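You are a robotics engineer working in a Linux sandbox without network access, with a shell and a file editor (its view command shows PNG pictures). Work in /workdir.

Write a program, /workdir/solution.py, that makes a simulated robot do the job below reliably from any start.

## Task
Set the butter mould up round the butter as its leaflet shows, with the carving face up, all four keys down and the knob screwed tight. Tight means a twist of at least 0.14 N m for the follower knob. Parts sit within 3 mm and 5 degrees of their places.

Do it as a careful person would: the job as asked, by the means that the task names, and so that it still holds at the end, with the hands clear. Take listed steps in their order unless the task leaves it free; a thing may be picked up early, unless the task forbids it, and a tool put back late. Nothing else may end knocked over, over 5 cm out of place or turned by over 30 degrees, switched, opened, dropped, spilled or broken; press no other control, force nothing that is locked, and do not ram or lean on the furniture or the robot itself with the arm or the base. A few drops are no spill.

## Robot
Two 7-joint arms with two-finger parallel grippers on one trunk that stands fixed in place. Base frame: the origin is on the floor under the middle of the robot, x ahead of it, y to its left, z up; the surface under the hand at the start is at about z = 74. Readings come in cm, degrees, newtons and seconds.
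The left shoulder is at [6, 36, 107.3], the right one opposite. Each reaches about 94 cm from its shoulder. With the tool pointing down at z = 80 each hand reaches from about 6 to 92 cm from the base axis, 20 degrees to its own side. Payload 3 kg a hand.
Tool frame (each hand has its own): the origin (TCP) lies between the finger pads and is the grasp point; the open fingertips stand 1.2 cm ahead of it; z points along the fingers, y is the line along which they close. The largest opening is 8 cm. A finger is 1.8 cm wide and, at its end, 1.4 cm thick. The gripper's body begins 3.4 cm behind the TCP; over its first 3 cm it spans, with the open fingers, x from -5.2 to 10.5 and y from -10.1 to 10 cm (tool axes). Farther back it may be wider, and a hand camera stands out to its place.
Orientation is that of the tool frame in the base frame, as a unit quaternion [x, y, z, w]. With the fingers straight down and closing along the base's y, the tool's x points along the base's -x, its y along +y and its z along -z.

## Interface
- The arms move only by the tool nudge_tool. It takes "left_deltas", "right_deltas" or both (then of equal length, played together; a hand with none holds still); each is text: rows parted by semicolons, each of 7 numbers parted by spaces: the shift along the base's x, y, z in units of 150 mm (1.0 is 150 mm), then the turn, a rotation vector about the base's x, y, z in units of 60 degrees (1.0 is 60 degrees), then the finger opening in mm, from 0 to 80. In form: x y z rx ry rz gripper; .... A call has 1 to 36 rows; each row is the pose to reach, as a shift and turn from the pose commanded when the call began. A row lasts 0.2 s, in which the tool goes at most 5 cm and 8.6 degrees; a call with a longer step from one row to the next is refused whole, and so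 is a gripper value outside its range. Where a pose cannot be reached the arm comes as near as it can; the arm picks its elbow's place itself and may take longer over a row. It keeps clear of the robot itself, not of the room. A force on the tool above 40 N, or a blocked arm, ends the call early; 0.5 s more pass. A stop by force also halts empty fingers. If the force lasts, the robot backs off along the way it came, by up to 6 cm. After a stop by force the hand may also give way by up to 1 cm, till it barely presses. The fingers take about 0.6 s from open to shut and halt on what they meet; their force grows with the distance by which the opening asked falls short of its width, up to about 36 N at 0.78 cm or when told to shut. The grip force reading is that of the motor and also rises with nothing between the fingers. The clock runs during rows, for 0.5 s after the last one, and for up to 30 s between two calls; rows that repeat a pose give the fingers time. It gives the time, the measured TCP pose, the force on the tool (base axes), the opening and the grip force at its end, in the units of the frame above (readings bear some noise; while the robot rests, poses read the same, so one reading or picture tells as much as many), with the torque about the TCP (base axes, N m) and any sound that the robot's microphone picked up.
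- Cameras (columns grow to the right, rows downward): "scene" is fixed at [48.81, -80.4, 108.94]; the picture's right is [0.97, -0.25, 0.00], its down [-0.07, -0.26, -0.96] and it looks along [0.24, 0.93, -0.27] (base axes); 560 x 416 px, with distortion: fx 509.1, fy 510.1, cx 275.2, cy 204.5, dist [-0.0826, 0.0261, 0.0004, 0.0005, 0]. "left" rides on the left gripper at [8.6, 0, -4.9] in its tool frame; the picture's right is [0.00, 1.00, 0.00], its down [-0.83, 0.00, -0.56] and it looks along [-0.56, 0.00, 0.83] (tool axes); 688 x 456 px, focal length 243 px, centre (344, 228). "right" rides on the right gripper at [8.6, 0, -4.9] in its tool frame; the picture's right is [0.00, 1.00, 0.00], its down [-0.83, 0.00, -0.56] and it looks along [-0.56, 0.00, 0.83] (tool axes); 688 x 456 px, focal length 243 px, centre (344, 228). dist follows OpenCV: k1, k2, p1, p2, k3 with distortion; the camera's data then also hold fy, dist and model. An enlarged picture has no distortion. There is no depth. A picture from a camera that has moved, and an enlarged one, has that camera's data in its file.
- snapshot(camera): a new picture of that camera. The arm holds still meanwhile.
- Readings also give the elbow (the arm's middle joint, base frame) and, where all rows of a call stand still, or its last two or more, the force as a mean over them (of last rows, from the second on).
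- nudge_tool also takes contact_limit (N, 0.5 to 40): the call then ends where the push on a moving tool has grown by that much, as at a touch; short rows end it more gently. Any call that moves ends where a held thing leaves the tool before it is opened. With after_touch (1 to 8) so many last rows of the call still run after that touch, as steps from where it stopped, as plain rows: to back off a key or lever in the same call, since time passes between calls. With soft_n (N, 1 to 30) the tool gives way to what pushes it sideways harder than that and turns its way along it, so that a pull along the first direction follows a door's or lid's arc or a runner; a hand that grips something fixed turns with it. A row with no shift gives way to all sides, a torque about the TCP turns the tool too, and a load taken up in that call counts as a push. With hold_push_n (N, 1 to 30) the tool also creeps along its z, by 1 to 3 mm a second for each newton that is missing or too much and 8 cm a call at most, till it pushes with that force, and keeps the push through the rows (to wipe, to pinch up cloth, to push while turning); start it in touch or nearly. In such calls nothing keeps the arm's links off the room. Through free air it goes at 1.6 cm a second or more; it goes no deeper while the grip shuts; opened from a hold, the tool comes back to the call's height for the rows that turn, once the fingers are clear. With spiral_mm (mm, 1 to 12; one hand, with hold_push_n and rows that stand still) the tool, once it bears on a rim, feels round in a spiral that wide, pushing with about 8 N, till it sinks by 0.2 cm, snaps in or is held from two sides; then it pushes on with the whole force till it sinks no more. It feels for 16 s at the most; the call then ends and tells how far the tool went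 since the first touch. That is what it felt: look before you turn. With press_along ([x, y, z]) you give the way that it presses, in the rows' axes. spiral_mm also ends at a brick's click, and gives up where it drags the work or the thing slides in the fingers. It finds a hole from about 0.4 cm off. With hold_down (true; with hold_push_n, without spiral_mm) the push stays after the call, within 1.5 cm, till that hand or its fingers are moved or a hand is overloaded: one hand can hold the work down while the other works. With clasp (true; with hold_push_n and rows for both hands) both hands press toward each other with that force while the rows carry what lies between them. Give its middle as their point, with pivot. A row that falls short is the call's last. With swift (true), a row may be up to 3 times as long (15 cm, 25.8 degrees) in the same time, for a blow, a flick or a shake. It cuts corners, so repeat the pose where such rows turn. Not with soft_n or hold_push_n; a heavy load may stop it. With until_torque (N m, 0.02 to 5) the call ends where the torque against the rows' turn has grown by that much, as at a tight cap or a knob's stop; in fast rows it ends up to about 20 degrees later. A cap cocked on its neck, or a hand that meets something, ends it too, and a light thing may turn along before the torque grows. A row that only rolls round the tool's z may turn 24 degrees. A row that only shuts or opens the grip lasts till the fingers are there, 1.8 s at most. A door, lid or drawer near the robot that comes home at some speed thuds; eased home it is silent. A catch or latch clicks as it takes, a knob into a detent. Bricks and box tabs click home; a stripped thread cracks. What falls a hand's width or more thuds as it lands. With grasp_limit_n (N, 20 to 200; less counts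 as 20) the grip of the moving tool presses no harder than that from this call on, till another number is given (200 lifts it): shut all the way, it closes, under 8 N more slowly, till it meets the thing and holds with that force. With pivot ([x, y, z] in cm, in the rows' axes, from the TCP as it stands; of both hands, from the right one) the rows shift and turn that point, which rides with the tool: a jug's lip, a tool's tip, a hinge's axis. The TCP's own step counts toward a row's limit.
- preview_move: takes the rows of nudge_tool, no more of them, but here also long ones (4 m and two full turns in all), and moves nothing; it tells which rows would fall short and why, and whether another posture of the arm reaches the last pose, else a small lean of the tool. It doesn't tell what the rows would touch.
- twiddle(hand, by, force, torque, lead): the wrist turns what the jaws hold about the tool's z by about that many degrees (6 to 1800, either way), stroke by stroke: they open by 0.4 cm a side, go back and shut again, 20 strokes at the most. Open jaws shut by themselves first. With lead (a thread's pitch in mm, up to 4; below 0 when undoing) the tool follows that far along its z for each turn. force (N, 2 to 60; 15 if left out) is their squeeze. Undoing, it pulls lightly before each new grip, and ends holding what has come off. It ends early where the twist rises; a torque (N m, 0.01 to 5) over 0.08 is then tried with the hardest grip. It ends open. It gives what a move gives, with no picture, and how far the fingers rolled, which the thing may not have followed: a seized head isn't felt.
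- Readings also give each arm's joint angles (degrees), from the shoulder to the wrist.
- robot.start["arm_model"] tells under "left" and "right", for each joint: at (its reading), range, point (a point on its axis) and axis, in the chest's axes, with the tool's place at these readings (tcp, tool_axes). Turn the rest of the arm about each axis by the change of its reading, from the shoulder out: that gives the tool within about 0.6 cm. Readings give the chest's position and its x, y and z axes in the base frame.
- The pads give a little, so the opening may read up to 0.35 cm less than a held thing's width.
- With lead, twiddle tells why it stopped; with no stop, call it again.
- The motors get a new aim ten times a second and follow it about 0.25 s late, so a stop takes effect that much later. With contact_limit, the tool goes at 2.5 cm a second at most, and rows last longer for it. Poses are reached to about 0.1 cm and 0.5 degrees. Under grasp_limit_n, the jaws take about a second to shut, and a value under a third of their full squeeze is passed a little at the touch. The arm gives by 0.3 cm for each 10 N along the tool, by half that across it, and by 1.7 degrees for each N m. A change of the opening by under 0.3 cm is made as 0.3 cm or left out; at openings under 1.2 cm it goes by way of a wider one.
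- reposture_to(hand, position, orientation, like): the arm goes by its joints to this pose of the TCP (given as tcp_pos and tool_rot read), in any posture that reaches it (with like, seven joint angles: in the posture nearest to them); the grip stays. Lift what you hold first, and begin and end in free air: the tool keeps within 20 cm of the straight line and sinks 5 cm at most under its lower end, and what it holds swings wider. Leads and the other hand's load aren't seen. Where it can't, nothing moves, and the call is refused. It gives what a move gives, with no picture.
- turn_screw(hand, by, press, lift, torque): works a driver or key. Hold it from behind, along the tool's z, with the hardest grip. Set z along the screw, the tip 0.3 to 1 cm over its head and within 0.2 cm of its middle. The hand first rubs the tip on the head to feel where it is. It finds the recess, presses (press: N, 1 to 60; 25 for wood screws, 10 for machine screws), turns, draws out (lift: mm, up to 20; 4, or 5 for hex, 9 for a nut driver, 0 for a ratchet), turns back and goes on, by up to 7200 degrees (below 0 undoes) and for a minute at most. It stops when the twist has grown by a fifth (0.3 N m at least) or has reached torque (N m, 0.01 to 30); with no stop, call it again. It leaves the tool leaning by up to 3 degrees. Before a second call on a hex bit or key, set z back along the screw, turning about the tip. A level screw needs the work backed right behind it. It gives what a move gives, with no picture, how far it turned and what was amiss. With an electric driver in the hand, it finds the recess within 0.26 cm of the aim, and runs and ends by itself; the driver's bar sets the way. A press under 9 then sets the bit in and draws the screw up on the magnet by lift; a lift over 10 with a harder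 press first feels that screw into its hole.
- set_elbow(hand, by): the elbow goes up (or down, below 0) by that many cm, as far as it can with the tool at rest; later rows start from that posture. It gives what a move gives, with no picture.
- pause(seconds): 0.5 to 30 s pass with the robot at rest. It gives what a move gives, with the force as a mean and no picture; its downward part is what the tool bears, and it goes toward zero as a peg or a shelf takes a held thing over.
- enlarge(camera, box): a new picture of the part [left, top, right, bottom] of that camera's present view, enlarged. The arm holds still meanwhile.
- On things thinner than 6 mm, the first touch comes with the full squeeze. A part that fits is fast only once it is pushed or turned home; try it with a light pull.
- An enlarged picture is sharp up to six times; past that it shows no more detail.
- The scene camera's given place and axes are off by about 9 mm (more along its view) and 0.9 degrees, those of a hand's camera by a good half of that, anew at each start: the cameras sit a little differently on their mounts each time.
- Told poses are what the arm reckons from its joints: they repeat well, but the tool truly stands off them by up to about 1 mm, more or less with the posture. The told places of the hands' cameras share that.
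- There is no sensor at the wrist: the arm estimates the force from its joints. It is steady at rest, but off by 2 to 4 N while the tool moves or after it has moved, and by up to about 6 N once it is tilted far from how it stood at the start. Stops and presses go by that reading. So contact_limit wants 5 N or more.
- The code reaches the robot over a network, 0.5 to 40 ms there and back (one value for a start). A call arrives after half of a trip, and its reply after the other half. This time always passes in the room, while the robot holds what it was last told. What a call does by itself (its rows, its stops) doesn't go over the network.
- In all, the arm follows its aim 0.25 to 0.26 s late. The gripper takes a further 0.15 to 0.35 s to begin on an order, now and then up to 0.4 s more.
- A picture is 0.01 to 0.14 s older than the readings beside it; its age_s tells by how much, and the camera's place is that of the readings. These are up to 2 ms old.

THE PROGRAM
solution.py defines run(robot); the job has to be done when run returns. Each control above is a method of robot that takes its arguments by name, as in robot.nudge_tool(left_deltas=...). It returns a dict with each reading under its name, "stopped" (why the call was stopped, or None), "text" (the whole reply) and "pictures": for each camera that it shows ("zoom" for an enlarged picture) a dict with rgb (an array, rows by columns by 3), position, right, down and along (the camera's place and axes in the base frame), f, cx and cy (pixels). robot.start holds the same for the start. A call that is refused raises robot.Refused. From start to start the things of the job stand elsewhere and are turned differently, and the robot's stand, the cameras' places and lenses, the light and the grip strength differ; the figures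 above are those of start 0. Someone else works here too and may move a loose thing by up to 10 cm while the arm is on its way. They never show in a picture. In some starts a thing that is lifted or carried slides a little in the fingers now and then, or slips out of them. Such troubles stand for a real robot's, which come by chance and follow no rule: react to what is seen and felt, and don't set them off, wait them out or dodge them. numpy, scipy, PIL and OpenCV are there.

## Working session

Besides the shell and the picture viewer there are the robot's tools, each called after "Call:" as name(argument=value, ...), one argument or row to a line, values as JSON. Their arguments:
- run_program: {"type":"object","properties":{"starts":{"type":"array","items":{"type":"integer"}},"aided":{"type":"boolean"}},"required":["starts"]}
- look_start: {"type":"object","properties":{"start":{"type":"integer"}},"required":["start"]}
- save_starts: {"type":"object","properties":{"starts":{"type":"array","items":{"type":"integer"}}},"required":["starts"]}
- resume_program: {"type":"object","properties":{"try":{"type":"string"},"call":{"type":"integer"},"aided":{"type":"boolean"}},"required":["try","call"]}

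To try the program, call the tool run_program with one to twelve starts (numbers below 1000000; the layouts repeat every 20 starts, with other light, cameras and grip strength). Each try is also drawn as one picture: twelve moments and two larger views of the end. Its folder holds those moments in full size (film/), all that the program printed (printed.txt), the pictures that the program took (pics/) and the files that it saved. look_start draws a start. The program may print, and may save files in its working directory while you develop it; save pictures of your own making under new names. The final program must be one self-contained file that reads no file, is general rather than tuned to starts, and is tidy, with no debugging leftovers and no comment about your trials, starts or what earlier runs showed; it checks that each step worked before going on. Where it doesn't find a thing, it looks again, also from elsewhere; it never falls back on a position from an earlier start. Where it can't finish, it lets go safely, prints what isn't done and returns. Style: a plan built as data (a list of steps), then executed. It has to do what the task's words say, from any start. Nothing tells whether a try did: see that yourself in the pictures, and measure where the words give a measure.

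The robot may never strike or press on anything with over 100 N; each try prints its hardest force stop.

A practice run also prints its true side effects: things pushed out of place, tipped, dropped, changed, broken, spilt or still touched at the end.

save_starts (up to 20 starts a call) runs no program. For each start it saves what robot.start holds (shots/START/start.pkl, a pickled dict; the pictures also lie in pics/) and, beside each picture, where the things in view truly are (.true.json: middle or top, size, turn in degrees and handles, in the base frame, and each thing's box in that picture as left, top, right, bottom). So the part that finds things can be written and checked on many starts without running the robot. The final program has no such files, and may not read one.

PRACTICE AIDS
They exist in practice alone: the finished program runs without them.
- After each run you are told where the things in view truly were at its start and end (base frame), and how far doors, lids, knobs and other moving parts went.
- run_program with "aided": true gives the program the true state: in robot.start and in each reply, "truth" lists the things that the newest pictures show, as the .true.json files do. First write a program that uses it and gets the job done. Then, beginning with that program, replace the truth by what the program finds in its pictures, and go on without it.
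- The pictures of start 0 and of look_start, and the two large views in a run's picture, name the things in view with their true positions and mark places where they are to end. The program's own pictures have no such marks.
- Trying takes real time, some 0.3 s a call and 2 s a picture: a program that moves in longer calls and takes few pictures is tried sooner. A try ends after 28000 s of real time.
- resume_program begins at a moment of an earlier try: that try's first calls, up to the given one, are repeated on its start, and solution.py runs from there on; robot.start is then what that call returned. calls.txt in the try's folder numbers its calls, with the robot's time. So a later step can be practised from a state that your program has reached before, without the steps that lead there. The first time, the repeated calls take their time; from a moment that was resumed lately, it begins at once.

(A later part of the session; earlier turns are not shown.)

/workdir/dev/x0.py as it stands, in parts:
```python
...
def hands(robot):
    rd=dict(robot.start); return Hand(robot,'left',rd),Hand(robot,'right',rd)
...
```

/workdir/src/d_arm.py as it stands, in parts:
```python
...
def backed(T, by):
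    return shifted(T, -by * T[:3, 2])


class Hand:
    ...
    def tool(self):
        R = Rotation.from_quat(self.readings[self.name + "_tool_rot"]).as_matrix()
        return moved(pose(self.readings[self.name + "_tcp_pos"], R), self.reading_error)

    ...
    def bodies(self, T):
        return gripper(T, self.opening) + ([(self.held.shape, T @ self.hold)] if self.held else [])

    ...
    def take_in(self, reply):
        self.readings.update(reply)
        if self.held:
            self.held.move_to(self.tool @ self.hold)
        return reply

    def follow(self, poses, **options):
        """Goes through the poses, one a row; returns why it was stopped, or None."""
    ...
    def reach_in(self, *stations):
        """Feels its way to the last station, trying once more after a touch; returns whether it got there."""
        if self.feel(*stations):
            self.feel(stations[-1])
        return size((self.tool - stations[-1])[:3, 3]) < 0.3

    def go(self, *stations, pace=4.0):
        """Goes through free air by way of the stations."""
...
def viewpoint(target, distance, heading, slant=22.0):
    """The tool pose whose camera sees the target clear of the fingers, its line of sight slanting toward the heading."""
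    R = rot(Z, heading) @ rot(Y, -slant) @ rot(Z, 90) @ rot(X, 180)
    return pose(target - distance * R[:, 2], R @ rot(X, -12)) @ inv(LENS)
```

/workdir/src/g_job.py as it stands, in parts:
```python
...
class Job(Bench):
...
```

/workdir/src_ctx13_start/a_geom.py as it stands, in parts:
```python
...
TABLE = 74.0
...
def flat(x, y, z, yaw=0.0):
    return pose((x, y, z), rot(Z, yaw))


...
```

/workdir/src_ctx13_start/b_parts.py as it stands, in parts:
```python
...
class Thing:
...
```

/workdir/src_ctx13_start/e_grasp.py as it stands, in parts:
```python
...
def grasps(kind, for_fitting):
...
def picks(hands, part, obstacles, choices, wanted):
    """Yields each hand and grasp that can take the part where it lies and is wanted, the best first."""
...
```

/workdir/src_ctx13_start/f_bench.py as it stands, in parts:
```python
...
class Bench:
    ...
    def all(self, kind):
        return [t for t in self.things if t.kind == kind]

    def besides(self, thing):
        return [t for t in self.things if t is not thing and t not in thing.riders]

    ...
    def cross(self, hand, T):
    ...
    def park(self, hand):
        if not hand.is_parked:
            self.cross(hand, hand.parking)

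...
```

```bash
cd /workdir; cat dev/mk.sh; cat > dev/bu.py <<'E'

import random
KIND={'mould sole':'sole','mould end':'end','mould side':'side','mould key':'key','carved print plate':'plate','butter block':'butter','mould follower':'follower','follower knob':'knob','mould rack':'rack','mould parts board':'board'}
def run(robot):
    f=open('log.txt','w')
    def log(*a): print(*a,file=f,flush=True)
    job=Job(robot); hand=job.hands[1]
    job.park(job.hands[0]); job.cross(hand,viewpoint(np.array([78,-27,TABLE]),40,0,15))
    def truth():
        T=robot.snapshot(camera='right')['truth']
        return [Thing(KIND[t['name']],flat(t['centre'][0],t['centre'][1],t['centre'][2]-t['size'][2]/2,t['yaw'])) for t in T if t['name'] in KIND]
    for _ in range(2):
        job.things=truth(); part=job.all('butter')[0]
        hand,grasp=next(picks([hand],part,bodies(job.besides(part)),list(grasps('butter',True)),lambda h,g:not g.roll))
        hand.opening=8; job.cross(hand,backed(grasp.tool(part.T),7))
    hand.reach_in(grasp.tool(part.T)); at=hand.aim
    def order(o,T,**k): hand.opening=o; t=hand.readings['t']; hand.follow([T],**k); return hand.gap,hand.readings['t']-t
    def end():
        time.sleep(0.8); F=[]; g=[]
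        for _ in range(2): hand.take_in(robot.pause(seconds=0.5)); F.append(hand.grip_force); g.append(hand.gap)
        return np.mean(g),np.mean(F)
    def two(a,s):
        order(a+s+0.7,at,grasp_limit_n=20); order(a+s,backed(at,0.2)); time.sleep(0.8); m=order(a,at); return end()+m
    def direct(a,s):
        order(a+s,backed(at,0.2),grasp_limit_n=20); time.sleep(1.5); m=order(a,at); return end()+m
    def rows(a,s,n):
        order(a+s+0.7,at,grasp_limit_n=20); order(a+s,backed(at,0.2)); time.sleep(0.8); hand.opening=a; t=hand.readings['t']; hand.follow([at]*n); return end()+(hand.gap,hand.readings['t']-t)
    def width(w):
        hits=[]
        while True:
            g,F,_,_=two(w,0.31)
            if F>1.0:
                hits.append(w)
                if len(hits)==2: return np.mean(hits)+0.02
                w-=0.005
            else: w-=0.025
    P=VARIANTS(locals())
    for a in (5.6,5.5,5.45): two(a,0.31)
    w,n=5.4,0; names=list(P)
    for i in range(N):
        if i%len(names)==0: random.shuffle(names)
        k=names[i%len(names)]; d,proc=P[k]; g,F,mid,dt=proc(w-d)
        kind='T' if F>9 or (F<0.7 and d>0.1) else 'B' if g<w-d-0.04 else '.'
        if kind=='.' and F<0.4 and two(w-0.06,0.31)[1]<0.4 and two(w-0.06,0.31)[1]<0.4: kind='T'
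        log(k,kind,'%.3f %.3f %.2f %.2f %.2f %d'%(w,g-w,F,mid-w,dt,n))
        if kind=='T':
            n+=1
            if n>=4: break
            w=width(w-0.12)
    order(8,at); hand.go(backed(at,8))
E
cat > v/p.py <<'E'
N=72
def VARIANTS(L):
    two,direct,rows=L['two'],L['direct'],L['rows']
    return {'cur':(0.08,lambda a:two(a,0.31)),'s31':(0.18,lambda a:two(a,0.31)),'s40':(0.18,lambda a:two(a,0.4)),'s55':(0.18,lambda a:two(a,0.55)),
            's80':(0.18,lambda a:direct(a,0.8)),'s150':(0.18,lambda a:direct(a,1.5))}
E
cat > v/burep.py <<'E'
import glob,sys,collections,numpy as np
R=collections.defaultdict(list)
for d in sorted(sum((glob.glob('/workdir/runs/%s_*'%p) for p in sys.argv[1:]),[])):
    L=[l.split() for l in open(d+'/log.txt')]; L=[l for l in L if len(l)==8]
    print(d[-3:],len(L),' '.join('%s@%d'%(l[0],i) for i,l in enumerate(L) if l[1]=='T'),end=' | ')
    for l in L: R[l[0]].append((l[1],)+tuple(map(float,l[2:])))
print()
for k,r in sorted(R.items()):
  for name,q in (('intact',[x for x in r if x[6]==0]),('dented',[x for x in r if x[6]>0])):
    s='%-6s %s'%(k,name)
    for c in '.BT':
        x=np.array([v[1:] for v in q if v[0]==c])
        s+='  %s%3d'%(c,len(x))+(' g%.2f F%.1f(%.1f..%.1f) mid%.2f t%.1f'%(x[:,1].mean(),x[:,2].mean(),*np.percentile(x[:,2],[10,90]),x[:,3].mean(),x[:,4].mean()) if len(x) else '')
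    print(s)
E
dev/mk.sh a-g dev/bu.py v/p.py; python3 -c "import solution"
```

```text
#!/bin/bash
# usage: dev/mk.sh 'a-d' extra.py...   builds solution.py
cd /workdir; r=$1; shift
cat src/[$r]_*.py "$@" > solution.py
python3 -m py_compile solution.py && wc -l solution.py
2050 solution.py
```

Call:
run_program(
  starts=[188,212,213,203,206,185],
  aided=true,
)

```text
start 188: the program ran to its end; ended at 637 s after 422 calls; force stops 0; side effects: none; picture: runs/075_start188/film.png
truly, at the start (base frame, cm): mould sole middle [67.6, -1.6, 75.4], turned -87.0 degrees; mould end middle [60.6, 35.1, 78.5], turned -92.0 degrees; mould side middle [72.2, 25.6, 78.0], turned -92.0 degrees; mould end middle [60.4, 29.1, 78.5], turned -92.0 degrees; mould side middle [77.7, 25.4, 78.0], turned -92.0 degrees; mould key middle [65.6, 22.4, 77.2], turned -92.0 degrees; mould key middle [65.3, 16.4, 77.2], turned -92.0 degrees; mould key middle [60.6, 22.6, 77.2], turned -92.0 degrees; mould key middle [60.3, 16.6, 77.2], turned -92.0 degrees; carved print plate middle [67.7, -35.9, 75.8], turned 80.0 degrees; butter block middle [78.8, -28.6, 77.4], turned 94.0 degrees; mould follower middle [52.2, -30.2, 76.8], turned -115.0 degrees; follower knob middle [45.8, 24.6, 75.6], turned -160.0 degrees; mould parts board middle [67.1, -28.3, 74.6], turned -85.0 degrees; mould rack middle [65.7, 25.9, 74.9], turned -92.0 degrees; striped shirt middle [67.2, 54.6, 77.0], its own corners (two of the hem, then the upper outer ends) [[68.3, 51.4, 74.9], [69.0, 54.0, 74.1], [75.8, 60.4, 74.1], [57.2, 51.9, 74.2]], the middle of its top edge [65.5, 58.9, 74.2], 21% lying open
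truly, at the end (base frame, cm): mould sole middle [67.6, -1.6, 75.4], turned -87.0 degrees; mould end middle [60.6, 35.1, 78.5], turned -92.0 degrees; mould side middle [72.2, 25.6, 78.0], turned -92.0 degrees; mould end middle [60.4, 29.1, 78.5], turned -92.0 degrees; mould side middle [77.7, 25.4, 78.0], turned -92.0 degrees; mould key middle [65.6, 22.4, 77.2], turned -92.0 degrees; mould key middle [65.3, 16.4, 77.2], turned -92.0 degrees; mould key middle [60.6, 22.6, 77.2], turned -92.0 degrees; mould key middle [60.3, 16.6, 77.2], turned -92.0 degrees; carved print plate middle [67.7, -35.8, 75.8], turned 80.0 degrees; butter block middle [78.8, -28.6, 77.4], turned 94.0 degrees; mould follower middle [51.9, -30.2, 76.7], turned -114.0 degrees; follower knob middle [45.8, 24.6, 75.6], turned -160.0 degrees; mould parts board middle [67.1, -28.3, 74.6], turned -85.0 degrees; striped shirt middle [67.2, 54.6, 77.0], its own corners (two of the hem, then the upper outer ends) [[68.3, 51.4, 74.9], [69.0, 54.0, 74.1], [75.8, 60.4, 74.1], [57.2, 51.9, 74.2]], the middle of its top edge [65.5, 58.9, 74.2], 21% lying open; mould leaflet middle [97.1, 0.6, 87.3], turned -91.0 degrees

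start 212: the program crashed; ended at 3 s after 3 calls; force stops 0; side effects: none; picture: runs/075_start212/film.png
truly, at the start (base frame, cm): mould sole middle [72.9, 0.5, 75.4], turned 8.0 degrees; mould end middle [70.3, 36.6, 78.5], turned -85.0 degrees; mould side middle [83.0, 28.7, 78.0], turned -85.0 degrees; mould end middle [70.8, 30.6, 78.5], turned -85.0 degrees; mould side middle [88.5, 29.2, 78.0], turned -85.0 degrees; mould key middle [76.8, 24.6, 77.2], turned -85.0 degrees; mould key middle [77.4, 18.7, 77.2], turned -85.0 degrees; mould key middle [71.9, 24.2, 77.2], turned -85.0 degrees; mould key middle [72.4, 18.2, 77.2], turned -85.0 degrees; carved print plate middle [75.7, -31.5, 75.8], turned 113.0 degrees; butter block middle [87.7, -33.0, 77.4], turned -74.0 degrees; mould follower middle [59.1, -23.0, 76.4], turned -103.0 degrees; follower knob middle [54.2, 23.1, 75.7], turned -40.0 degrees; mould parts board middle [76.0, -26.0, 74.6], turned -90.0 degrees; mould rack middle [76.5, 28.1, 74.9], turned -85.0 degrees
truly, at the end (base frame, cm): mould sole middle [72.9, 0.5, 75.4], turned 8.0 degrees; mould end middle [70.3, 36.6, 78.5], turned -85.0 degrees; mould side middle [83.0, 28.7, 78.0], turned -85.0 degrees; mould end middle [70.8, 30.6, 78.5], turned -85.0 degrees; mould side middle [88.5, 29.2, 78.0], turned -85.0 degrees; mould key middle [76.8, 24.6, 77.2], turned -85.0 degrees; mould key middle [77.4, 18.7, 77.2], turned -85.0 degrees; mould key middle [71.9, 24.2, 77.2], turned -85.0 degrees; mould key middle [72.4, 18.2, 77.2], turned -85.0 degrees; carved print plate middle [75.7, -31.5, 75.8], turned 113.0 degrees; butter block middle [87.7, -33.0, 77.4], turned -74.0 degrees; mould follower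 middle [59.1, -23.0, 76.4], turned -103.0 degrees; follower knob middle [54.2, 23.1, 75.7], turned -40.0 degrees; mould parts board middle [76.0, -26.0, 74.6], turned -90.0 degrees; striped shirt middle [77.2, 54.6, 77.0], its own corners (two of the hem, then the upper outer ends) [[78.3, 51.4, 74.9], [79.0, 54.0, 74.1], [85.8, 60.4, 74.1], [67.2, 51.8, 74.2]], the middle of its top edge [75.5, 58.9, 74.2], 21% lying open; mould rack middle [76.5, 28.1, 74.9], turned -85.0 degrees
Traceback (most recent call last):
  File "solution.py", line 2009, in run
    hand,grasp=next(picks([hand],part,bodies(job.besides(part)),list(grasps('butter',True)),lambda h,g:not g.roll))
               ~~~~^^^^^^^^^^^^^^^^^^^^^^^^^^^^^^^^^^^^^^^^^^^^^^^^^^^^^^^^^^^^^^^^^^^^^^^^^^^^^^^^^^^^^^^^^^^^^^^^
StopIteration

start 213: the program ran to its end; ended at 632 s after 407 calls; force stops 0; side effects: bm butter broken; picture: runs/075_start213/film.png
truly, at the start (base frame, cm): mould sole middle [63.1, 7.2, 75.4], turned -3.0 degrees; mould end middle [60.0, 42.7, 78.5], turned -86.0 degrees; mould side middle [72.6, 34.5, 78.0], turned -86.0 degrees; mould end middle [60.4, 36.7, 78.5], turned -86.0 degrees; mould side middle [78.1, 34.9, 78.0], turned -86.0 degrees; mould key middle [66.4, 30.6, 77.2], turned -86.0 degrees; mould key middle [66.8, 24.6, 77.2], turned -86.0 degrees; mould key middle [61.4, 30.3, 77.2], turned -86.0 degrees; mould key middle [61.8, 24.3, 77.2], turned -86.0 degrees; carved print plate middle [67.3, -26.5, 75.8], turned 92.0 degrees; butter block middle [81.4, -23.0, 77.2], turned 160.0 degrees; mould follower middle [52.7, -17.6, 76.8], turned -41.0 degrees; follower knob middle [44.8, 22.3, 75.7], turned -156.0 degrees; mould rack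 middle [66.1, 34.1, 74.9], turned -86.0 degrees; mould parts board middle [66.0, -21.0, 74.6], turned -90.0 degrees; striped shirt middle [67.2, 59.6, 77.0], its own corners (two of the hem, then the upper outer ends) [[68.3, 56.4, 74.9], [69.0, 59.0, 74.1], [75.8, 65.4, 74.1], [57.2, 56.9, 74.2]], the middle of its top edge [65.5, 63.9, 74.2], 21% lying open
truly, at the end (base frame, cm): mould sole middle [63.1, 7.2, 75.4], turned -3.0 degrees; mould end middle [60.0, 42.7, 78.5], turned -86.0 degrees; mould side middle [72.6, 34.5, 78.0], turned -86.0 degrees; mould end middle [60.4, 36.7, 78.5], turned -86.0 degrees; mould side middle [78.1, 34.9, 78.0], turned -86.0 degrees; mould key middle [66.4, 30.6, 77.2], turned -86.0 degrees; mould key middle [66.8, 24.6, 77.2], turned -86.0 degrees; mould key middle [61.4, 30.3, 77.2], turned -86.0 degrees; mould key middle [61.8, 24.3, 77.2], turned -86.0 degrees; carved print plate middle [67.2, -26.5, 75.8], turned 92.0 degrees; butter block middle [82.5, -23.3, 77.0], turned 160.0 degrees; mould follower middle [52.6, -17.6, 76.8], turned -41.0 degrees; follower knob middle [44.8, 22.3, 75.7], turned -156.0 degrees; mould parts board middle [65.9, -21.0, 74.6], turned -90.0 degrees; mould leaflet middle [94.3, 7.5, 87.3], turned -93.0 degrees; mould rack middle [66.1, 34.1, 74.9], turned -86.0 degrees

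start 203: the program ran to its end; ended at 549 s after 362 calls; force stops 0; side effects: none; picture: runs/075_start203/film.png
truly, at the start (base frame, cm): mould sole middle [64.2, -6.3, 75.4], turned 147.0 degrees; mould end middle [62.4, 33.7, 78.5], turned -93.0 degrees; mould side middle [73.9, 24.1, 78.0], turned -93.0 degrees; mould end middle [62.1, 27.7, 78.5], turned -93.0 degrees; mould side middle [79.4, 23.8, 78.0], turned -93.0 degrees; mould key middle [67.3, 20.9, 77.2], turned -93.0 degrees; mould key middle [66.9, 15.0, 77.2], turned -93.0 degrees; mould key middle [62.3, 21.2, 77.2], turned -93.0 degrees; mould key middle [62.0, 15.2, 77.2], turned -93.0 degrees; carved print plate middle [66.0, -32.1, 75.8], turned -91.0 degrees; butter block middle [78.3, -40.2, 77.4], turned -90.0 degrees; mould follower middle [47.5, -34.8, 76.4], turned 168.0 degrees; follower knob middle [44.9, 16.3, 75.7], turned 127.0 degrees; mould parts board middle [66.0, -32.1, 74.6], turned -91.0 degrees; mould rack middle [67.5, 24.4, 74.9], turned -93.0 degrees; striped shirt middle [67.1, 49.6, 77.0], its own corners (two of the hem, then the upper outer ends) [[68.3, 46.4, 74.9], [69.0, 49.0, 74.1], [75.8, 55.4, 74.1], [57.2, 46.9, 74.2]], the middle of its top edge [65.5, 54.0, 74.2], 21% lying open
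truly, at the end (base frame, cm): mould sole middle [64.2, -6.3, 75.4], turned 147.0 degrees; mould end middle [62.4, 33.7, 78.5], turned -93.0 degrees; mould side middle [73.9, 24.1, 78.0], turned -93.0 degrees; mould end middle [62.1, 27.7, 78.5], turned -93.0 degrees; mould side middle [79.4, 23.8, 78.0], turned -93.0 degrees; mould key middle [67.3, 20.9, 77.2], turned -93.0 degrees; mould key middle [66.9, 15.0, 77.2], turned -93.0 degrees; mould key middle [62.3, 21.2, 77.2], turned -93.0 degrees; mould key middle [62.0, 15.2, 77.2], turned -93.0 degrees; carved print plate middle [65.9, -32.1, 75.8], turned -91.0 degrees; butter block middle [78.3, -40.1, 77.4], turned -90.0 degrees; mould follower middle [47.4, -34.7, 76.4], turned 168.0 degrees; follower knob middle [44.9, 16.3, 75.7], turned 127.0 degrees; mould parts board middle [65.9, -32.1, 74.6], turned -91.0 degrees; striped shirt middle [67.1, 49.6, 77.0], its own corners (two of the hem, then the upper outer ends) [[68.3, 46.4, 74.9], [69.0, 49.0, 74.1], [75.8, 55.4, 74.1], [57.2, 46.9, 74.2]], the middle of its top edge [65.5, 54.0, 74.2], 21% lying open; mould leaflet middle [94.5, -6.2, 87.3], turned -91.0 degrees

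start 206: the program ran to its end; ended at 603 s after 397 calls; force stops 0; side effects: none; picture: runs/075_start206/film.png
truly, at the start (base frame, cm): mould sole middle [70.0, 4.6, 75.4], turned -85.0 degrees; mould end middle [60.3, 42.1, 78.5], turned -87.0 degrees; mould side middle [72.8, 33.8, 78.0], turned -87.0 degrees; mould end middle [60.6, 36.1, 78.5], turned -87.0 degrees; mould side middle [78.3, 34.1, 78.0], turned -87.0 degrees; mould key middle [66.5, 29.9, 77.2], turned -87.0 degrees; mould key middle [66.8, 23.9, 77.2], turned -87.0 degrees; mould key middle [61.5, 29.7, 77.2], turned -87.0 degrees; mould key middle [61.8, 23.7, 77.2], turned -87.0 degrees; carved print plate middle [65.7, -20.9, 75.8], turned -93.0 degrees; butter block middle [82.7, -27.5, 76.7], turned 88.0 degrees; mould follower middle [47.9, -19.3, 76.4], turned -60.0 degrees; follower knob middle [46.7, 30.7, 75.7], turned -29.0 degrees; mould rack middle [66.3, 33.4, 74.9], turned -87.0 degrees; striped shirt middle [67.2, 59.6, 77.0], its own corners (two of the hem, then the upper outer ends) [[68.3, 56.4, 74.9], [69.0, 59.0, 74.1], [75.8, 65.4, 74.1], [57.2, 56.9, 74.2]], the middle of its top edge [65.5, 63.9, 74.2], 21% lying open; mould parts board middle [65.7, -20.9, 74.6], turned -93.0 degrees
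truly, at the end (base frame, cm): mould sole middle [70.0, 4.6, 75.4], turned -85.0 degrees; mould end middle [60.3, 42.1, 78.5], turned -87.0 degrees; mould side middle [72.8, 33.8, 78.0], turned -87.0 degrees; mould end middle [60.6, 36.1, 78.5], turned -87.0 degrees; mould side middle [78.3, 34.1, 78.0], turned -87.0 degrees; mould key middle [66.5, 29.9, 77.2], turned -87.0 degrees; mould key middle [66.8, 23.9, 77.2], turned -87.0 degrees; mould key middle [61.5, 29.7, 77.2], turned -87.0 degrees; mould key middle [61.8, 23.7, 77.2], turned -87.0 degrees; carved print plate middle [65.7, -20.9, 75.8], turned -93.0 degrees; butter block middle [82.8, -27.6, 76.1], turned 88.0 degrees; mould follower middle [47.8, -19.3, 76.4], turned -60.0 degrees; follower knob middle [46.7, 30.7, 75.7], turned -29.0 degrees; mould parts board middle [65.6, -20.9, 74.6], turned -93.0 degrees; mould rack middle [66.3, 33.4, 74.9], turned -87.0 degrees; striped shirt middle [67.2, 59.6, 77.0], its own corners (two of the hem, then the upper outer ends) [[68.3, 56.4, 74.9], [69.0, 59.0, 74.1], [75.8, 65.4, 74.1], [57.2, 56.9, 74.2]], the middle of its top edge [65.5, 63.9, 74.2], 21% lying open

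start 185: the program ran to its end; ended at 645 s after 432 calls; force stops 0; side effects: none; picture: runs/075_start185/film.png
truly, at the start (base frame, cm): mould sole middle [72.1, -8.1, 75.4], turned -88.0 degrees; mould end middle [65.5, 31.0, 78.5], turned -90.0 degrees; mould side middle [77.5, 22.0, 78.0], turned -90.0 degrees; mould end middle [65.5, 25.0, 78.5], turned -90.0 degrees; mould side middle [83.0, 22.0, 78.0], turned -90.0 degrees; mould key middle [71.0, 18.5, 77.2], turned -90.0 degrees; mould key middle [71.0, 12.5, 77.2], turned -90.0 degrees; mould key middle [66.0, 18.5, 77.2], turned -90.0 degrees; mould key middle [66.0, 12.5, 77.2], turned -90.0 degrees; carved print plate middle [73.4, -36.3, 75.8], turned -81.0 degrees; butter block middle [83.2, -34.7, 77.4], turned -81.0 degrees; mould follower middle [54.1, -31.1, 76.4], turned 34.0 degrees; follower knob middle [52.0, 16.8, 75.7], turned -127.0 degrees; mould parts board middle [73.4, -36.3, 74.6], turned -81.0 degrees; mould rack middle [71.0, 22.0, 74.9], turned -90.0 degrees; striped shirt middle [72.2, 49.6, 77.0], its own corners (two of the hem, then the upper outer ends) [[73.3, 46.4, 74.9], [74.0, 49.0, 74.1], [80.8, 55.4, 74.1], [62.2, 46.9, 74.2]], the middle of its top edge [70.5, 53.9, 74.2], 21% lying open
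truly, at the end (base frame, cm): mould sole middle [72.1, -8.1, 75.4], turned -88.0 degrees; mould end middle [65.5, 31.0, 78.5], turned -90.0 degrees; mould side middle [77.5, 22.0, 78.0], turned -90.0 degrees; mould end middle [65.5, 25.0, 78.5], turned -90.0 degrees; mould side middle [83.0, 22.0, 78.0], turned -90.0 degrees; mould key middle [71.0, 18.5, 77.2], turned -90.0 degrees; mould key middle [71.0, 12.5, 77.2], turned -90.0 degrees; mould key middle [66.0, 18.5, 77.2], turned -90.0 degrees; mould key middle [66.0, 12.5, 77.2], turned -90.0 degrees; carved print plate middle [73.4, -36.3, 75.8], turned -81.0 degrees; butter block middle [83.2, -34.8, 77.4], turned -81.0 degrees; mould follower middle [54.0, -31.2, 76.4], turned 34.0 degrees; follower knob middle [52.0, 16.8, 75.7], turned -127.0 degrees; mould parts board middle [73.4, -36.3, 74.6], turned -81.0 degrees; striped shirt middle [72.2, 49.6, 77.0], its own corners (two of the hem, then the upper outer ends) [[73.3, 46.4, 74.9], [74.0, 49.0, 74.1], [80.8, 55.4, 74.1], [62.2, 46.9, 74.2]], the middle of its top edge [70.5, 53.9, 74.2], 21% lying open; mould leaflet middle [100.4, -0.6, 87.3], turned -93.0 degrees
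```

```bash
cd /workdir; python3 v/burep.py 075
```

```text
185 72 cur@48 | 188 72 s55@28 | 203 72  | 206 72 cur@66 | 212 0  | 213 72 s31@15 | 
cur    intact  . 21 g-0.08 F2.1(1.6..2.6) mid-0.08 t2.1  B 18 g-0.22 F4.1(3.8..4.5) mid-0.22 t2.0  T  2 g-0.10 F0.1(0.1..0.1) mid-0.20 t2.0
cur    dented  . 11 g-0.06 F2.1(1.6..2.6) mid-0.05 t2.0  B  8 g-0.19 F4.4(4.1..4.7) mid-0.19 t2.0  T  0
s150   intact  . 17 g-0.13 F2.7(2.0..3.5) mid-0.10 t2.9  B 22 g-0.24 F4.9(4.4..5.5) mid-0.18 t2.8  T  0
s150   dented  . 14 g-0.13 F2.8(2.5..3.0) mid-0.06 t2.9  B  7 g-0.26 F6.4(5.3..8.4) mid-0.09 t2.8  T  0
s31    intact  . 26 g-0.14 F2.8(2.4..3.3) mid-0.14 t2.0  B 11 g-0.24 F4.8(4.2..5.3) mid-0.24 t2.0  T  1 g-0.15 F0.1(0.1..0.1) mid-0.15 t2.6
s31    dented  . 21 g-0.15 F3.2(2.5..4.7) mid-0.15 t2.0  B  1 g-0.30 F8.2(8.2..8.2) mid-0.30 t2.5  T  0
s40    intact  . 20 g-0.14 F2.9(2.2..4.1) mid-0.14 t2.0  B 18 g-0.24 F4.9(4.4..5.7) mid-0.24 t2.0  T  0
s40    dented  . 13 g-0.14 F3.2(2.5..4.4) mid-0.14 t2.0  B  9 g-0.25 F5.8(5.2..6.3) mid-0.24 t2.1  T  0
s55    intact  . 19 g-0.17 F3.2(2.3..4.0) mid-0.16 t2.0  B 18 g-0.23 F4.5(3.7..5.6) mid-0.23 t2.0  T  1 g-0.16 F0.0(0.0..0.0) mid-0.28 t2.4
s55    dented  . 18 g-0.17 F3.5(2.4..4.2) mid-0.17 t2.2  B  4 g-0.29 F7.4(6.3..8.3) mid-0.28 t2.1  T  0
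s80    intact  . 23 g-0.14 F2.7(2.1..3.9) mid-0.14 t2.8  B 16 g-0.24 F4.9(4.6..5.2) mid-0.24 t2.7  T  0
s80    dented  . 14 g-0.13 F3.0(2.3..4.4) mid-0.13 t2.8  B  7 g-0.25 F5.9(4.9..7.0) mid-0.23 t2.8  T  0
```

```bash
cd /workdir; cat > v/p.py <<'E'
N=210
def VARIANTS(L):
    two,direct,rows=L['two'],L['direct'],L['rows']
    return {'d11':(0.11,lambda a:direct(a,1.5)),'d15':(0.15,lambda a:direct(a,1.5)),'d18':(0.18,lambda a:direct(a,1.5))}
E
sed -i 's/if n>=4: break/if n>=5: break/' dev/bu.py; dev/mk.sh a-g dev/bu.py v/p.py; for s in 204 187 205 183 209 128 121 161; do r=$(ls -d runs/0[67]*_start$s | tail -1); echo $s $(grep -m1 "choose_pick butter" $r/log.txt | cut -c1-130); done
```

```text
2049 solution.py
204 choose_pick butter@[ 78.15 -30.56 77.43]/77/t0 [right,G(p[0. 0. 2.3] z[ 0. 0. -1.] y[0. 1. 0.] w5.4 r0 o8.0)] J[ 64.29 0.0
187
205 choose_pick butter@[ 83.31 -34.79 77.39]/100/t0 [right,G(p[0. 0. 2.3] z[ 0. 0. -1.] y[0. 1. 0.] w5.4 r0 o8.0)] J[ 69.07 0.
183 choose_pick butter@[ 78.45 -40.26 77.41]/90/t0 [right,G(p[0. 0. 2.3] z[ 0. 0. -1.] y[0. 1. 0.] w5.4 r0 o8.0)] J[ 64.38 0.2
209 choose_pick butter@[ 87.61 -19.87 77.37]/172/t0 [right,G(p[1. 0. 2.3] z[-0.17 0. -0.98] y[0. 1. 0.] w5.4 r0 o8.0)] J[ 71.
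128 choose_pick butter@[ 78.71 -28.63 77.41]/94/t0 [right,G(p[0. 0. 2.3] z[ 0. 0. -1.] y[0. 1. 0.] w5.4 r0 o8.0)] J[ 64.98 0.0
121 choose_pick butter@[ 88.4 -29.74 76.71]/90/t14 [right,G(p[0. 0. 3.25] z[ 0. 0. -1.] y[0. 1. 0.] w5.4 r24 o8.0)] J[ 71.
161 choose_pick butter@[ 88.25 -29.41 76.68]/90/t14 [right,G(p[0. 0. 3.25] z[ 0. 0. -1.] y[0. 1. 0.] w5.4 r24 o8.0)] J[ 70.95
```

Call:
run_program(
  starts=[188,204,205,183,209,128],
  aided=true,
)

```text
start 188: the program ran to its end; ended at 1668 s after 991 calls; force stops 0; side effects: bm butter broken; picture: runs/076_start188/film.png
truly, at the start (base frame, cm): mould sole middle [67.6, -1.6, 75.4], turned -87.0 degrees; mould end middle [60.6, 35.1, 78.5], turned -92.0 degrees; mould side middle [72.2, 25.6, 78.0], turned -92.0 degrees; mould end middle [60.4, 29.1, 78.5], turned -92.0 degrees; mould side middle [77.7, 25.4, 78.0], turned -92.0 degrees; mould key middle [65.6, 22.4, 77.2], turned -92.0 degrees; mould key middle [65.3, 16.4, 77.2], turned -92.0 degrees; mould key middle [60.6, 22.6, 77.2], turned -92.0 degrees; mould key middle [60.3, 16.6, 77.2], turned -92.0 degrees; carved print plate middle [67.7, -35.9, 75.8], turned 80.0 degrees; butter block middle [78.8, -28.6, 77.4], turned 94.0 degrees; mould follower middle [52.2, -30.2, 76.8], turned -115.0 degrees; follower knob middle [45.8, 24.6, 75.6], turned -160.0 degrees; mould parts board middle [67.1, -28.3, 74.6], turned -85.0 degrees; mould rack middle [65.7, 25.9, 74.9], turned -92.0 degrees; striped shirt middle [67.2, 54.6, 77.0], its own corners (two of the hem, then the upper outer ends) [[68.3, 51.4, 74.9], [69.0, 54.0, 74.1], [75.8, 60.4, 74.1], [57.2, 51.9, 74.2]], the middle of its top edge [65.5, 58.9, 74.2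], 21% lying open
truly, at the end (base frame, cm): mould sole middle [67.6, -1.6, 75.4], turned -87.0 degrees; mould end middle [60.6, 35.1, 78.5], turned -92.0 degrees; mould side middle [72.2, 25.6, 78.0], turned -92.0 degrees; mould end middle [60.4, 29.1, 78.5], turned -92.0 degrees; mould side middle [77.7, 25.4, 78.0], turned -92.0 degrees; mould key middle [65.6, 22.4, 77.2], turned -92.0 degrees; mould key middle [65.3, 16.4, 77.2], turned -92.0 degrees; mould key middle [60.6, 22.6, 77.2], turned -92.0 degrees; mould key middle [60.3, 16.6, 77.2], turned -92.0 degrees; carved print plate middle [67.8, -35.8, 75.8], turned 80.0 degrees; butter block middle [78.8, -28.3, 77.4], turned 94.0 degrees; mould follower middle [51.5, -30.2, 76.6], turned -113.0 degrees; follower knob middle [45.8, 24.6, 75.6], turned -160.0 degrees; mould parts board middle [67.2, -28.3, 74.6], turned -85.0 degrees; mould leaflet middle [97.1, 0.6, 87.3], turned -91.0 degrees; striped shirt middle [67.2, 54.6, 77.0], its own corners (two of the hem, then the upper outer ends) [[68.3, 51.4, 74.9], [69.0, 54.0, 74.1], [75.8, 60.4, 74.1], [57.2, 51.9, 74.2]], the middle of its top edge [65.5, 58.9, 74.2], 21% lying open

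start 204: the program ran to its end; ended at 542 s after 342 calls; force stops 0; side effects: bm butter broken; picture: runs/076_start204/film.png
truly, at the start (base frame, cm): mould sole middle [69.1, -0.3, 75.4], turned -86.0 degrees; mould end middle [62.7, 38.7, 78.5], turned -99.0 degrees; mould side middle [73.2, 28.0, 78.0], turned -99.0 degrees; mould end middle [61.8, 32.8, 78.5], turned -99.0 degrees; mould side middle [78.6, 27.1, 78.0], turned -99.0 degrees; mould key middle [66.2, 25.5, 77.2], turned -99.0 degrees; mould key middle [65.3, 19.6, 77.2], turned -99.0 degrees; mould key middle [61.3, 26.3, 77.2], turned -99.0 degrees; mould key middle [60.4, 20.3, 77.2], turned -99.0 degrees; carved print plate middle [67.7, -22.3, 75.8], turned 93.0 degrees; butter block middle [78.1, -30.5, 77.4], turned 77.0 degrees; mould follower middle [54.5, -31.3, 76.8], turned -122.0 degrees; follower knob middle [49.5, 34.3, 75.7], turned -153.0 degrees; mould rack middle [66.8, 28.9, 74.9], turned -99.0 degrees; mould parts board middle [66.4, -25.5, 74.6], turned -88.0 degrees; striped shirt middle [67.2, 54.6, 77.0], its own corners (two of the hem, then the upper outer ends) [[68.3, 51.4, 74.9], [69.0, 54.0, 74.1], [75.8, 60.4, 74.1], [57.2, 51.9, 74.2]], the middle of its top edge [65.5, 58.9, 74.2], 21% lying open
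truly, at the end (base frame, cm): mould sole middle [69.1, -0.3, 75.4], turned -86.0 degrees; mould end middle [62.7, 38.7, 78.5], turned -99.0 degrees; mould side middle [73.2, 28.0, 78.0], turned -99.0 degrees; mould end middle [61.8, 32.8, 78.5], turned -99.0 degrees; mould side middle [78.6, 27.1, 78.0], turned -99.0 degrees; mould key middle [66.2, 25.5, 77.2], turned -99.0 degrees; mould key middle [65.3, 19.6, 77.2], turned -99.0 degrees; mould key middle [61.3, 26.3, 77.2], turned -99.0 degrees; mould key middle [60.4, 20.3, 77.2], turned -99.0 degrees; carved print plate middle [67.7, -22.3, 75.8], turned 93.0 degrees; butter block middle [77.9, -31.1, 77.4], turned 77.0 degrees; mould follower middle [54.6, -31.3, 76.8], turned -122.0 degrees; follower knob middle [49.5, 34.3, 75.7], turned -153.0 degrees; mould parts board middle [66.4, -25.5, 74.6], turned -88.0 degrees; striped shirt middle [67.2, 54.6, 77.0], its own corners (two of the hem, then the upper outer ends) [[68.3, 51.4, 74.9], [69.0, 54.0, 74.1], [75.8, 60.4, 74.1], [57.2, 51.9, 74.2]], the middle of its top edge [65.5, 58.9, 74.2], 21% lying open; mould leaflet middle [96.6, -0.7, 87.3], turned -88.0 degrees

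start 205: the program ran to its end; ended at 832 s after 520 calls; force stops 0; side effects: bm butter broken; picture: runs/076_start205/film.png
truly, at the start (base frame, cm): mould sole middle [72.1, -8.1, 75.4], turned -88.0 degrees; mould end middle [65.5, 31.0, 78.5], turned -90.0 degrees; mould side middle [77.5, 22.0, 78.0], turned -90.0 degrees; mould end middle [65.5, 25.0, 78.5], turned -90.0 degrees; mould side middle [83.0, 22.0, 78.0], turned -90.0 degrees; mould key middle [71.0, 18.5, 77.2], turned -90.0 degrees; mould key middle [71.0, 12.5, 77.2], turned -90.0 degrees; mould key middle [66.0, 18.5, 77.2], turned -90.0 degrees; mould key middle [66.0, 12.5, 77.2], turned -90.0 degrees; carved print plate middle [73.4, -36.3, 75.8], turned -81.0 degrees; butter block middle [83.2, -34.7, 77.4], turned -81.0 degrees; mould follower middle [54.1, -31.1, 76.4], turned 34.0 degrees; follower knob middle [52.0, 16.8, 75.7], turned -127.0 degrees; mould rack middle [71.0, 22.0, 74.9], turned -90.0 degrees; mould parts board middle [73.4, -36.3, 74.6], turned -81.0 degrees
truly, at the end (base frame, cm): mould sole middle [72.1, -8.1, 75.4], turned -88.0 degrees; mould end middle [65.5, 31.0, 78.5], turned -90.0 degrees; mould side middle [77.5, 22.0, 78.0], turned -90.0 degrees; mould end middle [65.5, 25.0, 78.5], turned -90.0 degrees; mould side middle [83.0, 22.0, 78.0], turned -90.0 degrees; mould key middle [71.0, 18.5, 77.2], turned -90.0 degrees; mould key middle [71.0, 12.5, 77.2], turned -90.0 degrees; mould key middle [66.0, 18.5, 77.2], turned -90.0 degrees; mould key middle [66.0, 12.5, 77.2], turned -90.0 degrees; carved print plate middle [73.3, -36.3, 75.8], turned -81.0 degrees; butter block middle [83.2, -35.0, 77.4], turned -81.0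 degrees; mould follower middle [53.9, -31.2, 76.4], turned 34.0 degrees; follower knob middle [52.0, 16.8, 75.7], turned -127.0 degrees; mould parts board middle [73.3, -36.3, 74.6], turned -81.0 degrees; striped shirt middle [72.2, 49.6, 77.0], its own corners (two of the hem, then the upper outer ends) [[73.3, 46.4, 74.9], [74.0, 49.0, 74.1], [80.8, 55.4, 74.1], [62.2, 46.9, 74.2]], the middle of its top edge [70.5, 53.9, 74.2], 21% lying open; mould leaflet middle [100.4, -0.6, 87.3], turned -93.0 degrees

start 183: the program ran to its end; ended at 1576 s after 946 calls; force stops 0; side effects: bm butter broken; picture: runs/076_start183/film.png
truly, at the start (base frame, cm): mould sole middle [64.2, -6.3, 75.4], turned 147.0 degrees; mould end middle [62.5, 33.7, 78.5], turned -93.0 degrees; mould side middle [73.9, 24.1, 78.0], turned -93.0 degrees; mould end middle [62.1, 27.7, 78.5], turned -93.0 degrees; mould side middle [79.4, 23.8, 78.0], turned -93.0 degrees; mould key middle [67.3, 20.9, 77.2], turned -93.0 degrees; mould key middle [66.9, 14.9, 77.2], turned -93.0 degrees; mould key middle [62.3, 21.2, 77.2], turned -93.0 degrees; mould key middle [62.0, 15.2, 77.2], turned -93.0 degrees; carved print plate middle [65.9, -32.2, 75.8], turned -91.0 degrees; butter block middle [78.3, -40.2, 77.4], turned -90.0 degrees; mould follower middle [47.5, -34.8, 76.4], turned 168.0 degrees; follower knob middle [44.9, 16.3, 75.7], turned 127.0 degrees; mould parts board middle [65.9, -32.2, 74.6], turned -91.0 degrees; mould rack middle [67.5, 24.4, 74.9], turned -93.0 degrees; striped shirt middle [67.2, 49.6, 77.0], its own corners (two of the hem, then the upper outer ends) [[68.3, 46.4, 74.9], [69.0, 49.0, 74.1], [75.8, 55.4, 74.1], [57.2, 46.9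, 74.2]], the middle of its top edge [65.5, 53.9, 74.2], 21% lying open
truly, at the end (base frame, cm): mould sole middle [64.2, -6.3, 75.4], turned 147.0 degrees; mould end middle [62.5, 33.7, 78.5], turned -93.0 degrees; mould side middle [73.9, 24.1, 78.0], turned -93.0 degrees; mould end middle [62.1, 27.7, 78.5], turned -93.0 degrees; mould side middle [79.4, 23.8, 78.0], turned -93.0 degrees; mould key middle [67.3, 20.9, 77.2], turned -93.0 degrees; mould key middle [66.9, 14.9, 77.2], turned -93.0 degrees; mould key middle [62.3, 21.2, 77.2], turned -93.0 degrees; mould key middle [62.0, 15.2, 77.2], turned -93.0 degrees; carved print plate middle [65.9, -32.1, 75.8], turned -91.0 degrees; butter block middle [78.3, -40.2, 77.4], turned -90.0 degrees; mould follower middle [47.2, -34.7, 76.4], turned 169.0 degrees; follower knob middle [44.9, 16.3, 75.7], turned 127.0 degrees; mould parts board middle [65.9, -32.1, 74.6], turned -91.0 degrees; striped shirt middle [67.2, 49.6, 77.0], its own corners (two of the hem, then the upper outer ends) [[68.3, 46.4, 74.9], [69.0, 49.0, 74.1], [75.8, 55.4, 74.1], [57.2, 46.9, 74.2]], the middle of its top edge [65.5, 53.9, 74.2], 21% lying open; mould leaflet middle [94.5, -6.2, 87.3], turned -91.0 degrees

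start 209: the program ran to its end; ended at 368 s after 240 calls; force stops 0; side effects: bm butter broken; picture: runs/076_start209/film.png
truly, at the start (base frame, cm): mould sole middle [76.8, -2.6, 75.4], turned -91.0 degrees; mould end middle [71.3, 36.7, 78.5], turned -94.0 degrees; mould side middle [82.7, 26.9, 78.0], turned -94.0 degrees; mould end middle [70.9, 30.7, 78.5], turned -94.0 degrees; mould side middle [88.1, 26.5, 78.0], turned -94.0 degrees; mould key middle [75.9, 23.8, 77.2], turned -94.0 degrees; mould key middle [75.5, 17.8, 77.2], turned -94.0 degrees; mould key middle [70.9, 24.2, 77.2], turned -94.0 degrees; mould key middle [70.5, 18.2, 77.2], turned -94.0 degrees; carved print plate middle [76.9, -34.5, 75.8], turned -102.0 degrees; butter block middle [87.8, -20.0, 77.4], turned -8.0 degrees; mould follower middle [59.1, -24.9, 76.5], turned 54.0 degrees; follower knob middle [64.7, 25.3, 77.6], turned -79.0 degrees; mould rack middle [76.2, 27.3, 74.9], turned -94.0 degrees; striped shirt middle [77.1, 54.6, 77.0], its own corners (two of the hem, then the upper outer ends) [[78.3, 51.4, 74.9], [79.0, 54.0, 74.1], [85.8, 60.4, 74.1], [67.2, 51.9, 74.2]], the middle of its top edge [75.5, 59.0, 74.2], 21% lying open; mould parts board middle [75.9, -26.6, 74.6], turned -92.0 degrees
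truly, at the end (base frame, cm): mould sole middle [76.8, -2.6, 75.4], turned -91.0 degrees; mould end middle [71.3, 36.7, 78.5], turned -94.0 degrees; mould side middle [82.7, 26.9, 78.0], turned -94.0 degrees; mould end middle [70.9, 30.7, 78.5], turned -94.0 degrees; mould side middle [88.1, 26.5, 78.0], turned -94.0 degrees; mould key middle [75.9, 23.8, 77.2], turned -94.0 degrees; mould key middle [75.5, 17.8, 77.2], turned -94.0 degrees; mould key middle [70.9, 24.2, 77.2], turned -94.0 degrees; mould key middle [70.5, 18.2, 77.2], turned -94.0 degrees; carved print plate middle [76.9, -34.5, 75.8], turned -102.0 degrees; butter block middle [86.8, -19.8, 77.4], turned -8.0 degrees; mould follower middle [59.0, -24.9, 76.5], turned 55.0 degrees; follower knob middle [64.7, 25.3, 77.6], turned -79.0 degrees; mould parts board middle [75.9, -26.6, 74.6], turned -92.0 degrees; mould leaflet middle [109.8, -2.0, 87.3], turned -90.0 degrees; striped shirt middle [77.1, 54.6, 77.0], its own corners (two of the hem, then the upper outer ends) [[78.3, 51.4, 74.9], [79.0, 54.0, 74.1], [85.8, 60.4, 74.1], [67.2, 51.9, 74.2]], the middle of its top edge [75.5, 59.0, 74.2], 21% lying open

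start 128: the program ran to its end; ended at 462 s after 282 calls; force stops 0; side effects: bm butter broken; picture: runs/076_start128/film.png
truly, at the start (base frame, cm): mould sole middle [67.6, -1.6, 75.4], turned -87.0 degrees; mould end middle [60.6, 35.1, 78.5], turned -92.0 degrees; mould side middle [72.2, 25.6, 78.0], turned -92.0 degrees; mould end middle [60.4, 29.1, 78.5], turned -92.0 degrees; mould side middle [77.7, 25.4, 78.0], turned -92.0 degrees; mould key middle [65.6, 22.4, 77.2], turned -92.0 degrees; mould key middle [65.3, 16.4, 77.2], turned -92.0 degrees; mould key middle [60.6, 22.6, 77.2], turned -92.0 degrees; mould key middle [60.3, 16.6, 77.2], turned -92.0 degrees; carved print plate middle [67.7, -35.9, 75.8], turned 80.0 degrees; butter block middle [78.8, -28.6, 77.4], turned 94.0 degrees; mould follower middle [52.2, -30.2, 76.8], turned -115.0 degrees; follower knob middle [45.8, 24.6, 75.6], turned -160.0 degrees; mould parts board middle [67.1, -28.3, 74.6], turned -85.0 degrees; mould rack middle [65.7, 25.9, 74.9], turned -92.0 degrees; striped shirt middle [67.2, 54.6, 77.0], its own corners (two of the hem, then the upper outer ends) [[68.3, 51.4, 74.9], [69.0, 54.0, 74.1], [75.8, 60.4, 74.1], [57.2, 51.9, 74.2]], the middle of its top edge [65.5, 58.9, 74.2], 21% lying open
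truly, at the end (base frame, cm): mould sole middle [67.6, -1.6, 75.4], turned -87.0 degrees; mould end middle [60.6, 35.1, 78.5], turned -92.0 degrees; mould side middle [72.2, 25.6, 78.0], turned -92.0 degrees; mould end middle [60.4, 29.1, 78.5], turned -92.0 degrees; mould side middle [77.7, 25.4, 78.0], turned -92.0 degrees; mould key middle [65.6, 22.4, 77.2], turned -92.0 degrees; mould key middle [65.3, 16.4, 77.2], turned -92.0 degrees; mould key middle [60.6, 22.6, 77.2], turned -92.0 degrees; mould key middle [60.3, 16.6, 77.2], turned -92.0 degrees; carved print plate middle [67.7, -35.9, 75.8], turned 80.0 degrees; butter block middle [78.8, -28.5, 77.4], turned 94.0 degrees; mould follower middle [52.0, -30.2, 76.7], turned -115.0 degrees; follower knob middle [45.8, 24.6, 75.6], turned -160.0 degrees; mould parts board middle [67.1, -28.3, 74.6], turned -85.0 degrees; mould leaflet middle [97.1, 0.6, 87.3], turned -91.0 degrees; striped shirt middle [67.2, 54.6, 77.0], its own corners (two of the hem, then the upper outer ends) [[68.3, 51.4, 74.9], [69.0, 54.0, 74.1], [75.8, 60.4, 74.1], [57.2, 51.9, 74.2]], the middle of its top edge [65.5, 58.9, 74.2], 21% lying open
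```

```bash
cd /workdir; cat > v/burep2.py <<'E'
import glob,sys,collections,numpy as np
for d in sorted(sum((glob.glob('/workdir/runs/%s_*'%p) for p in sys.argv[1:]),[])):
    L=[l.split() for l in open(d+'/log.txt')]; L=[l for l in L if len(l)==8]
    print(d[-3:],len(L),' '.join('%s@%d(w%.2f F%.0f)'%(l[0],i,float(l[2]),float(l[4])) for i,l in enumerate(L) if l[1]=='T'))
    for k in sorted({l[0] for l in L}):
        s='   %s '%k
        for nm,q in (('intact',[l for l in L if l[0]==k and l[7]=='0']),('dented',[l for l in L if l[0]==k and l[7]!='0'])):
            s+=nm
            for c in '.B':
                x=np.array([float(l[4]) for l in q if l[1]==c]); s+=' %s%d'%(c,len(x))+('/%.1f'%x.mean() if len(x) else '')
            s+=' T%d  '%sum(l[1]=='T' for l in q)
        print(s)
E
python3 v/burep2.py 076
```

```text
128 49 d11@6(w5.40 F0) d18@7(w5.30 F0) d11@35(w5.12 F0) d11@47(w5.00 F0) d18@48(w4.90 F20)
   d11 intact .1/2.1 B1/3.0 T1  dented .11/3.0 B0 T2  
   d15 intact .2/2.6 B0 T0  dented .14/2.9 B0 T0  
   d18 intact .2/3.0 B0 T0  dented .13/3.3 B0 T2  
183 210 d18@13(w5.40 F0) d11@90(w5.17 F0) d15@93(w5.04 F0) d11@179(w4.89 F0)
   d11 intact .3/1.4 B1/3.6 T0  dented .51/1.5 B13/4.2 T2  
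   d15 intact .3/1.8 B2/4.3 T0  dented .53/2.0 B11/3.9 T1  
   d18 intact .4/2.2 B0 T1  dented .53/2.3 B12/4.2 T0  
188 210 d11@6(w5.40 F0) d15@124(w5.11 F0) d11@128(w4.86 F0) d15@180(w4.68 F9)
   d11 intact .1/1.1 B1/3.9 T1  dented .52/2.5 B14/6.1 T1  
   d15 intact .0 B2/5.3 T0  dented .55/3.1 B11/6.7 T2  
   d18 intact .2/1.8 B0 T0  dented .68/3.6 B0 T0  
204 54 d15@9(w5.40 F0) d11@11(w5.20 F0) d18@14(w5.09 F0) d18@30(w4.89 F0) d15@53(w4.74 F0)
   d11 intact .2/1.6 B1/4.0 T0  dented .11/1.6 B3/4.1 T1  
   d15 intact .0 B3/4.2 T1  dented .6/2.4 B7/4.7 T1  
   d18 intact .3/3.4 B0 T0  dented .10/2.5 B3/4.9 T2  
205 81 d11@54(w5.40 F0) d18@66(w5.12 F0) d15@67(w4.81 F0) d15@75(w4.55 F0) d11@80(w4.35 F0)
   d11 intact .13/1.6 B5/3.9 T1  dented .4/2.1 B3/5.8 T1  
   d15 intact .9/2.1 B9/4.0 T0  dented .6/2.8 B1/4.7 T2  
   d18 intact .13/2.3 B5/4.2 T0  dented .8/3.1 B0 T1  
209 21 d18@0(w5.40 F0) d15@1(w5.10 F0) d11@3(w4.87 F0) d11@8(w4.71 F0) d15@20(w4.57 F0)
   d11 intact .0 B0 T0  dented .5/1.7 B0 T2  
   d15 intact .0 B0 T0  dented .5/2.2 B0 T2  
   d18 intact .0 B0 T1  dented .4/3.0 B2/4.1 T0  
```

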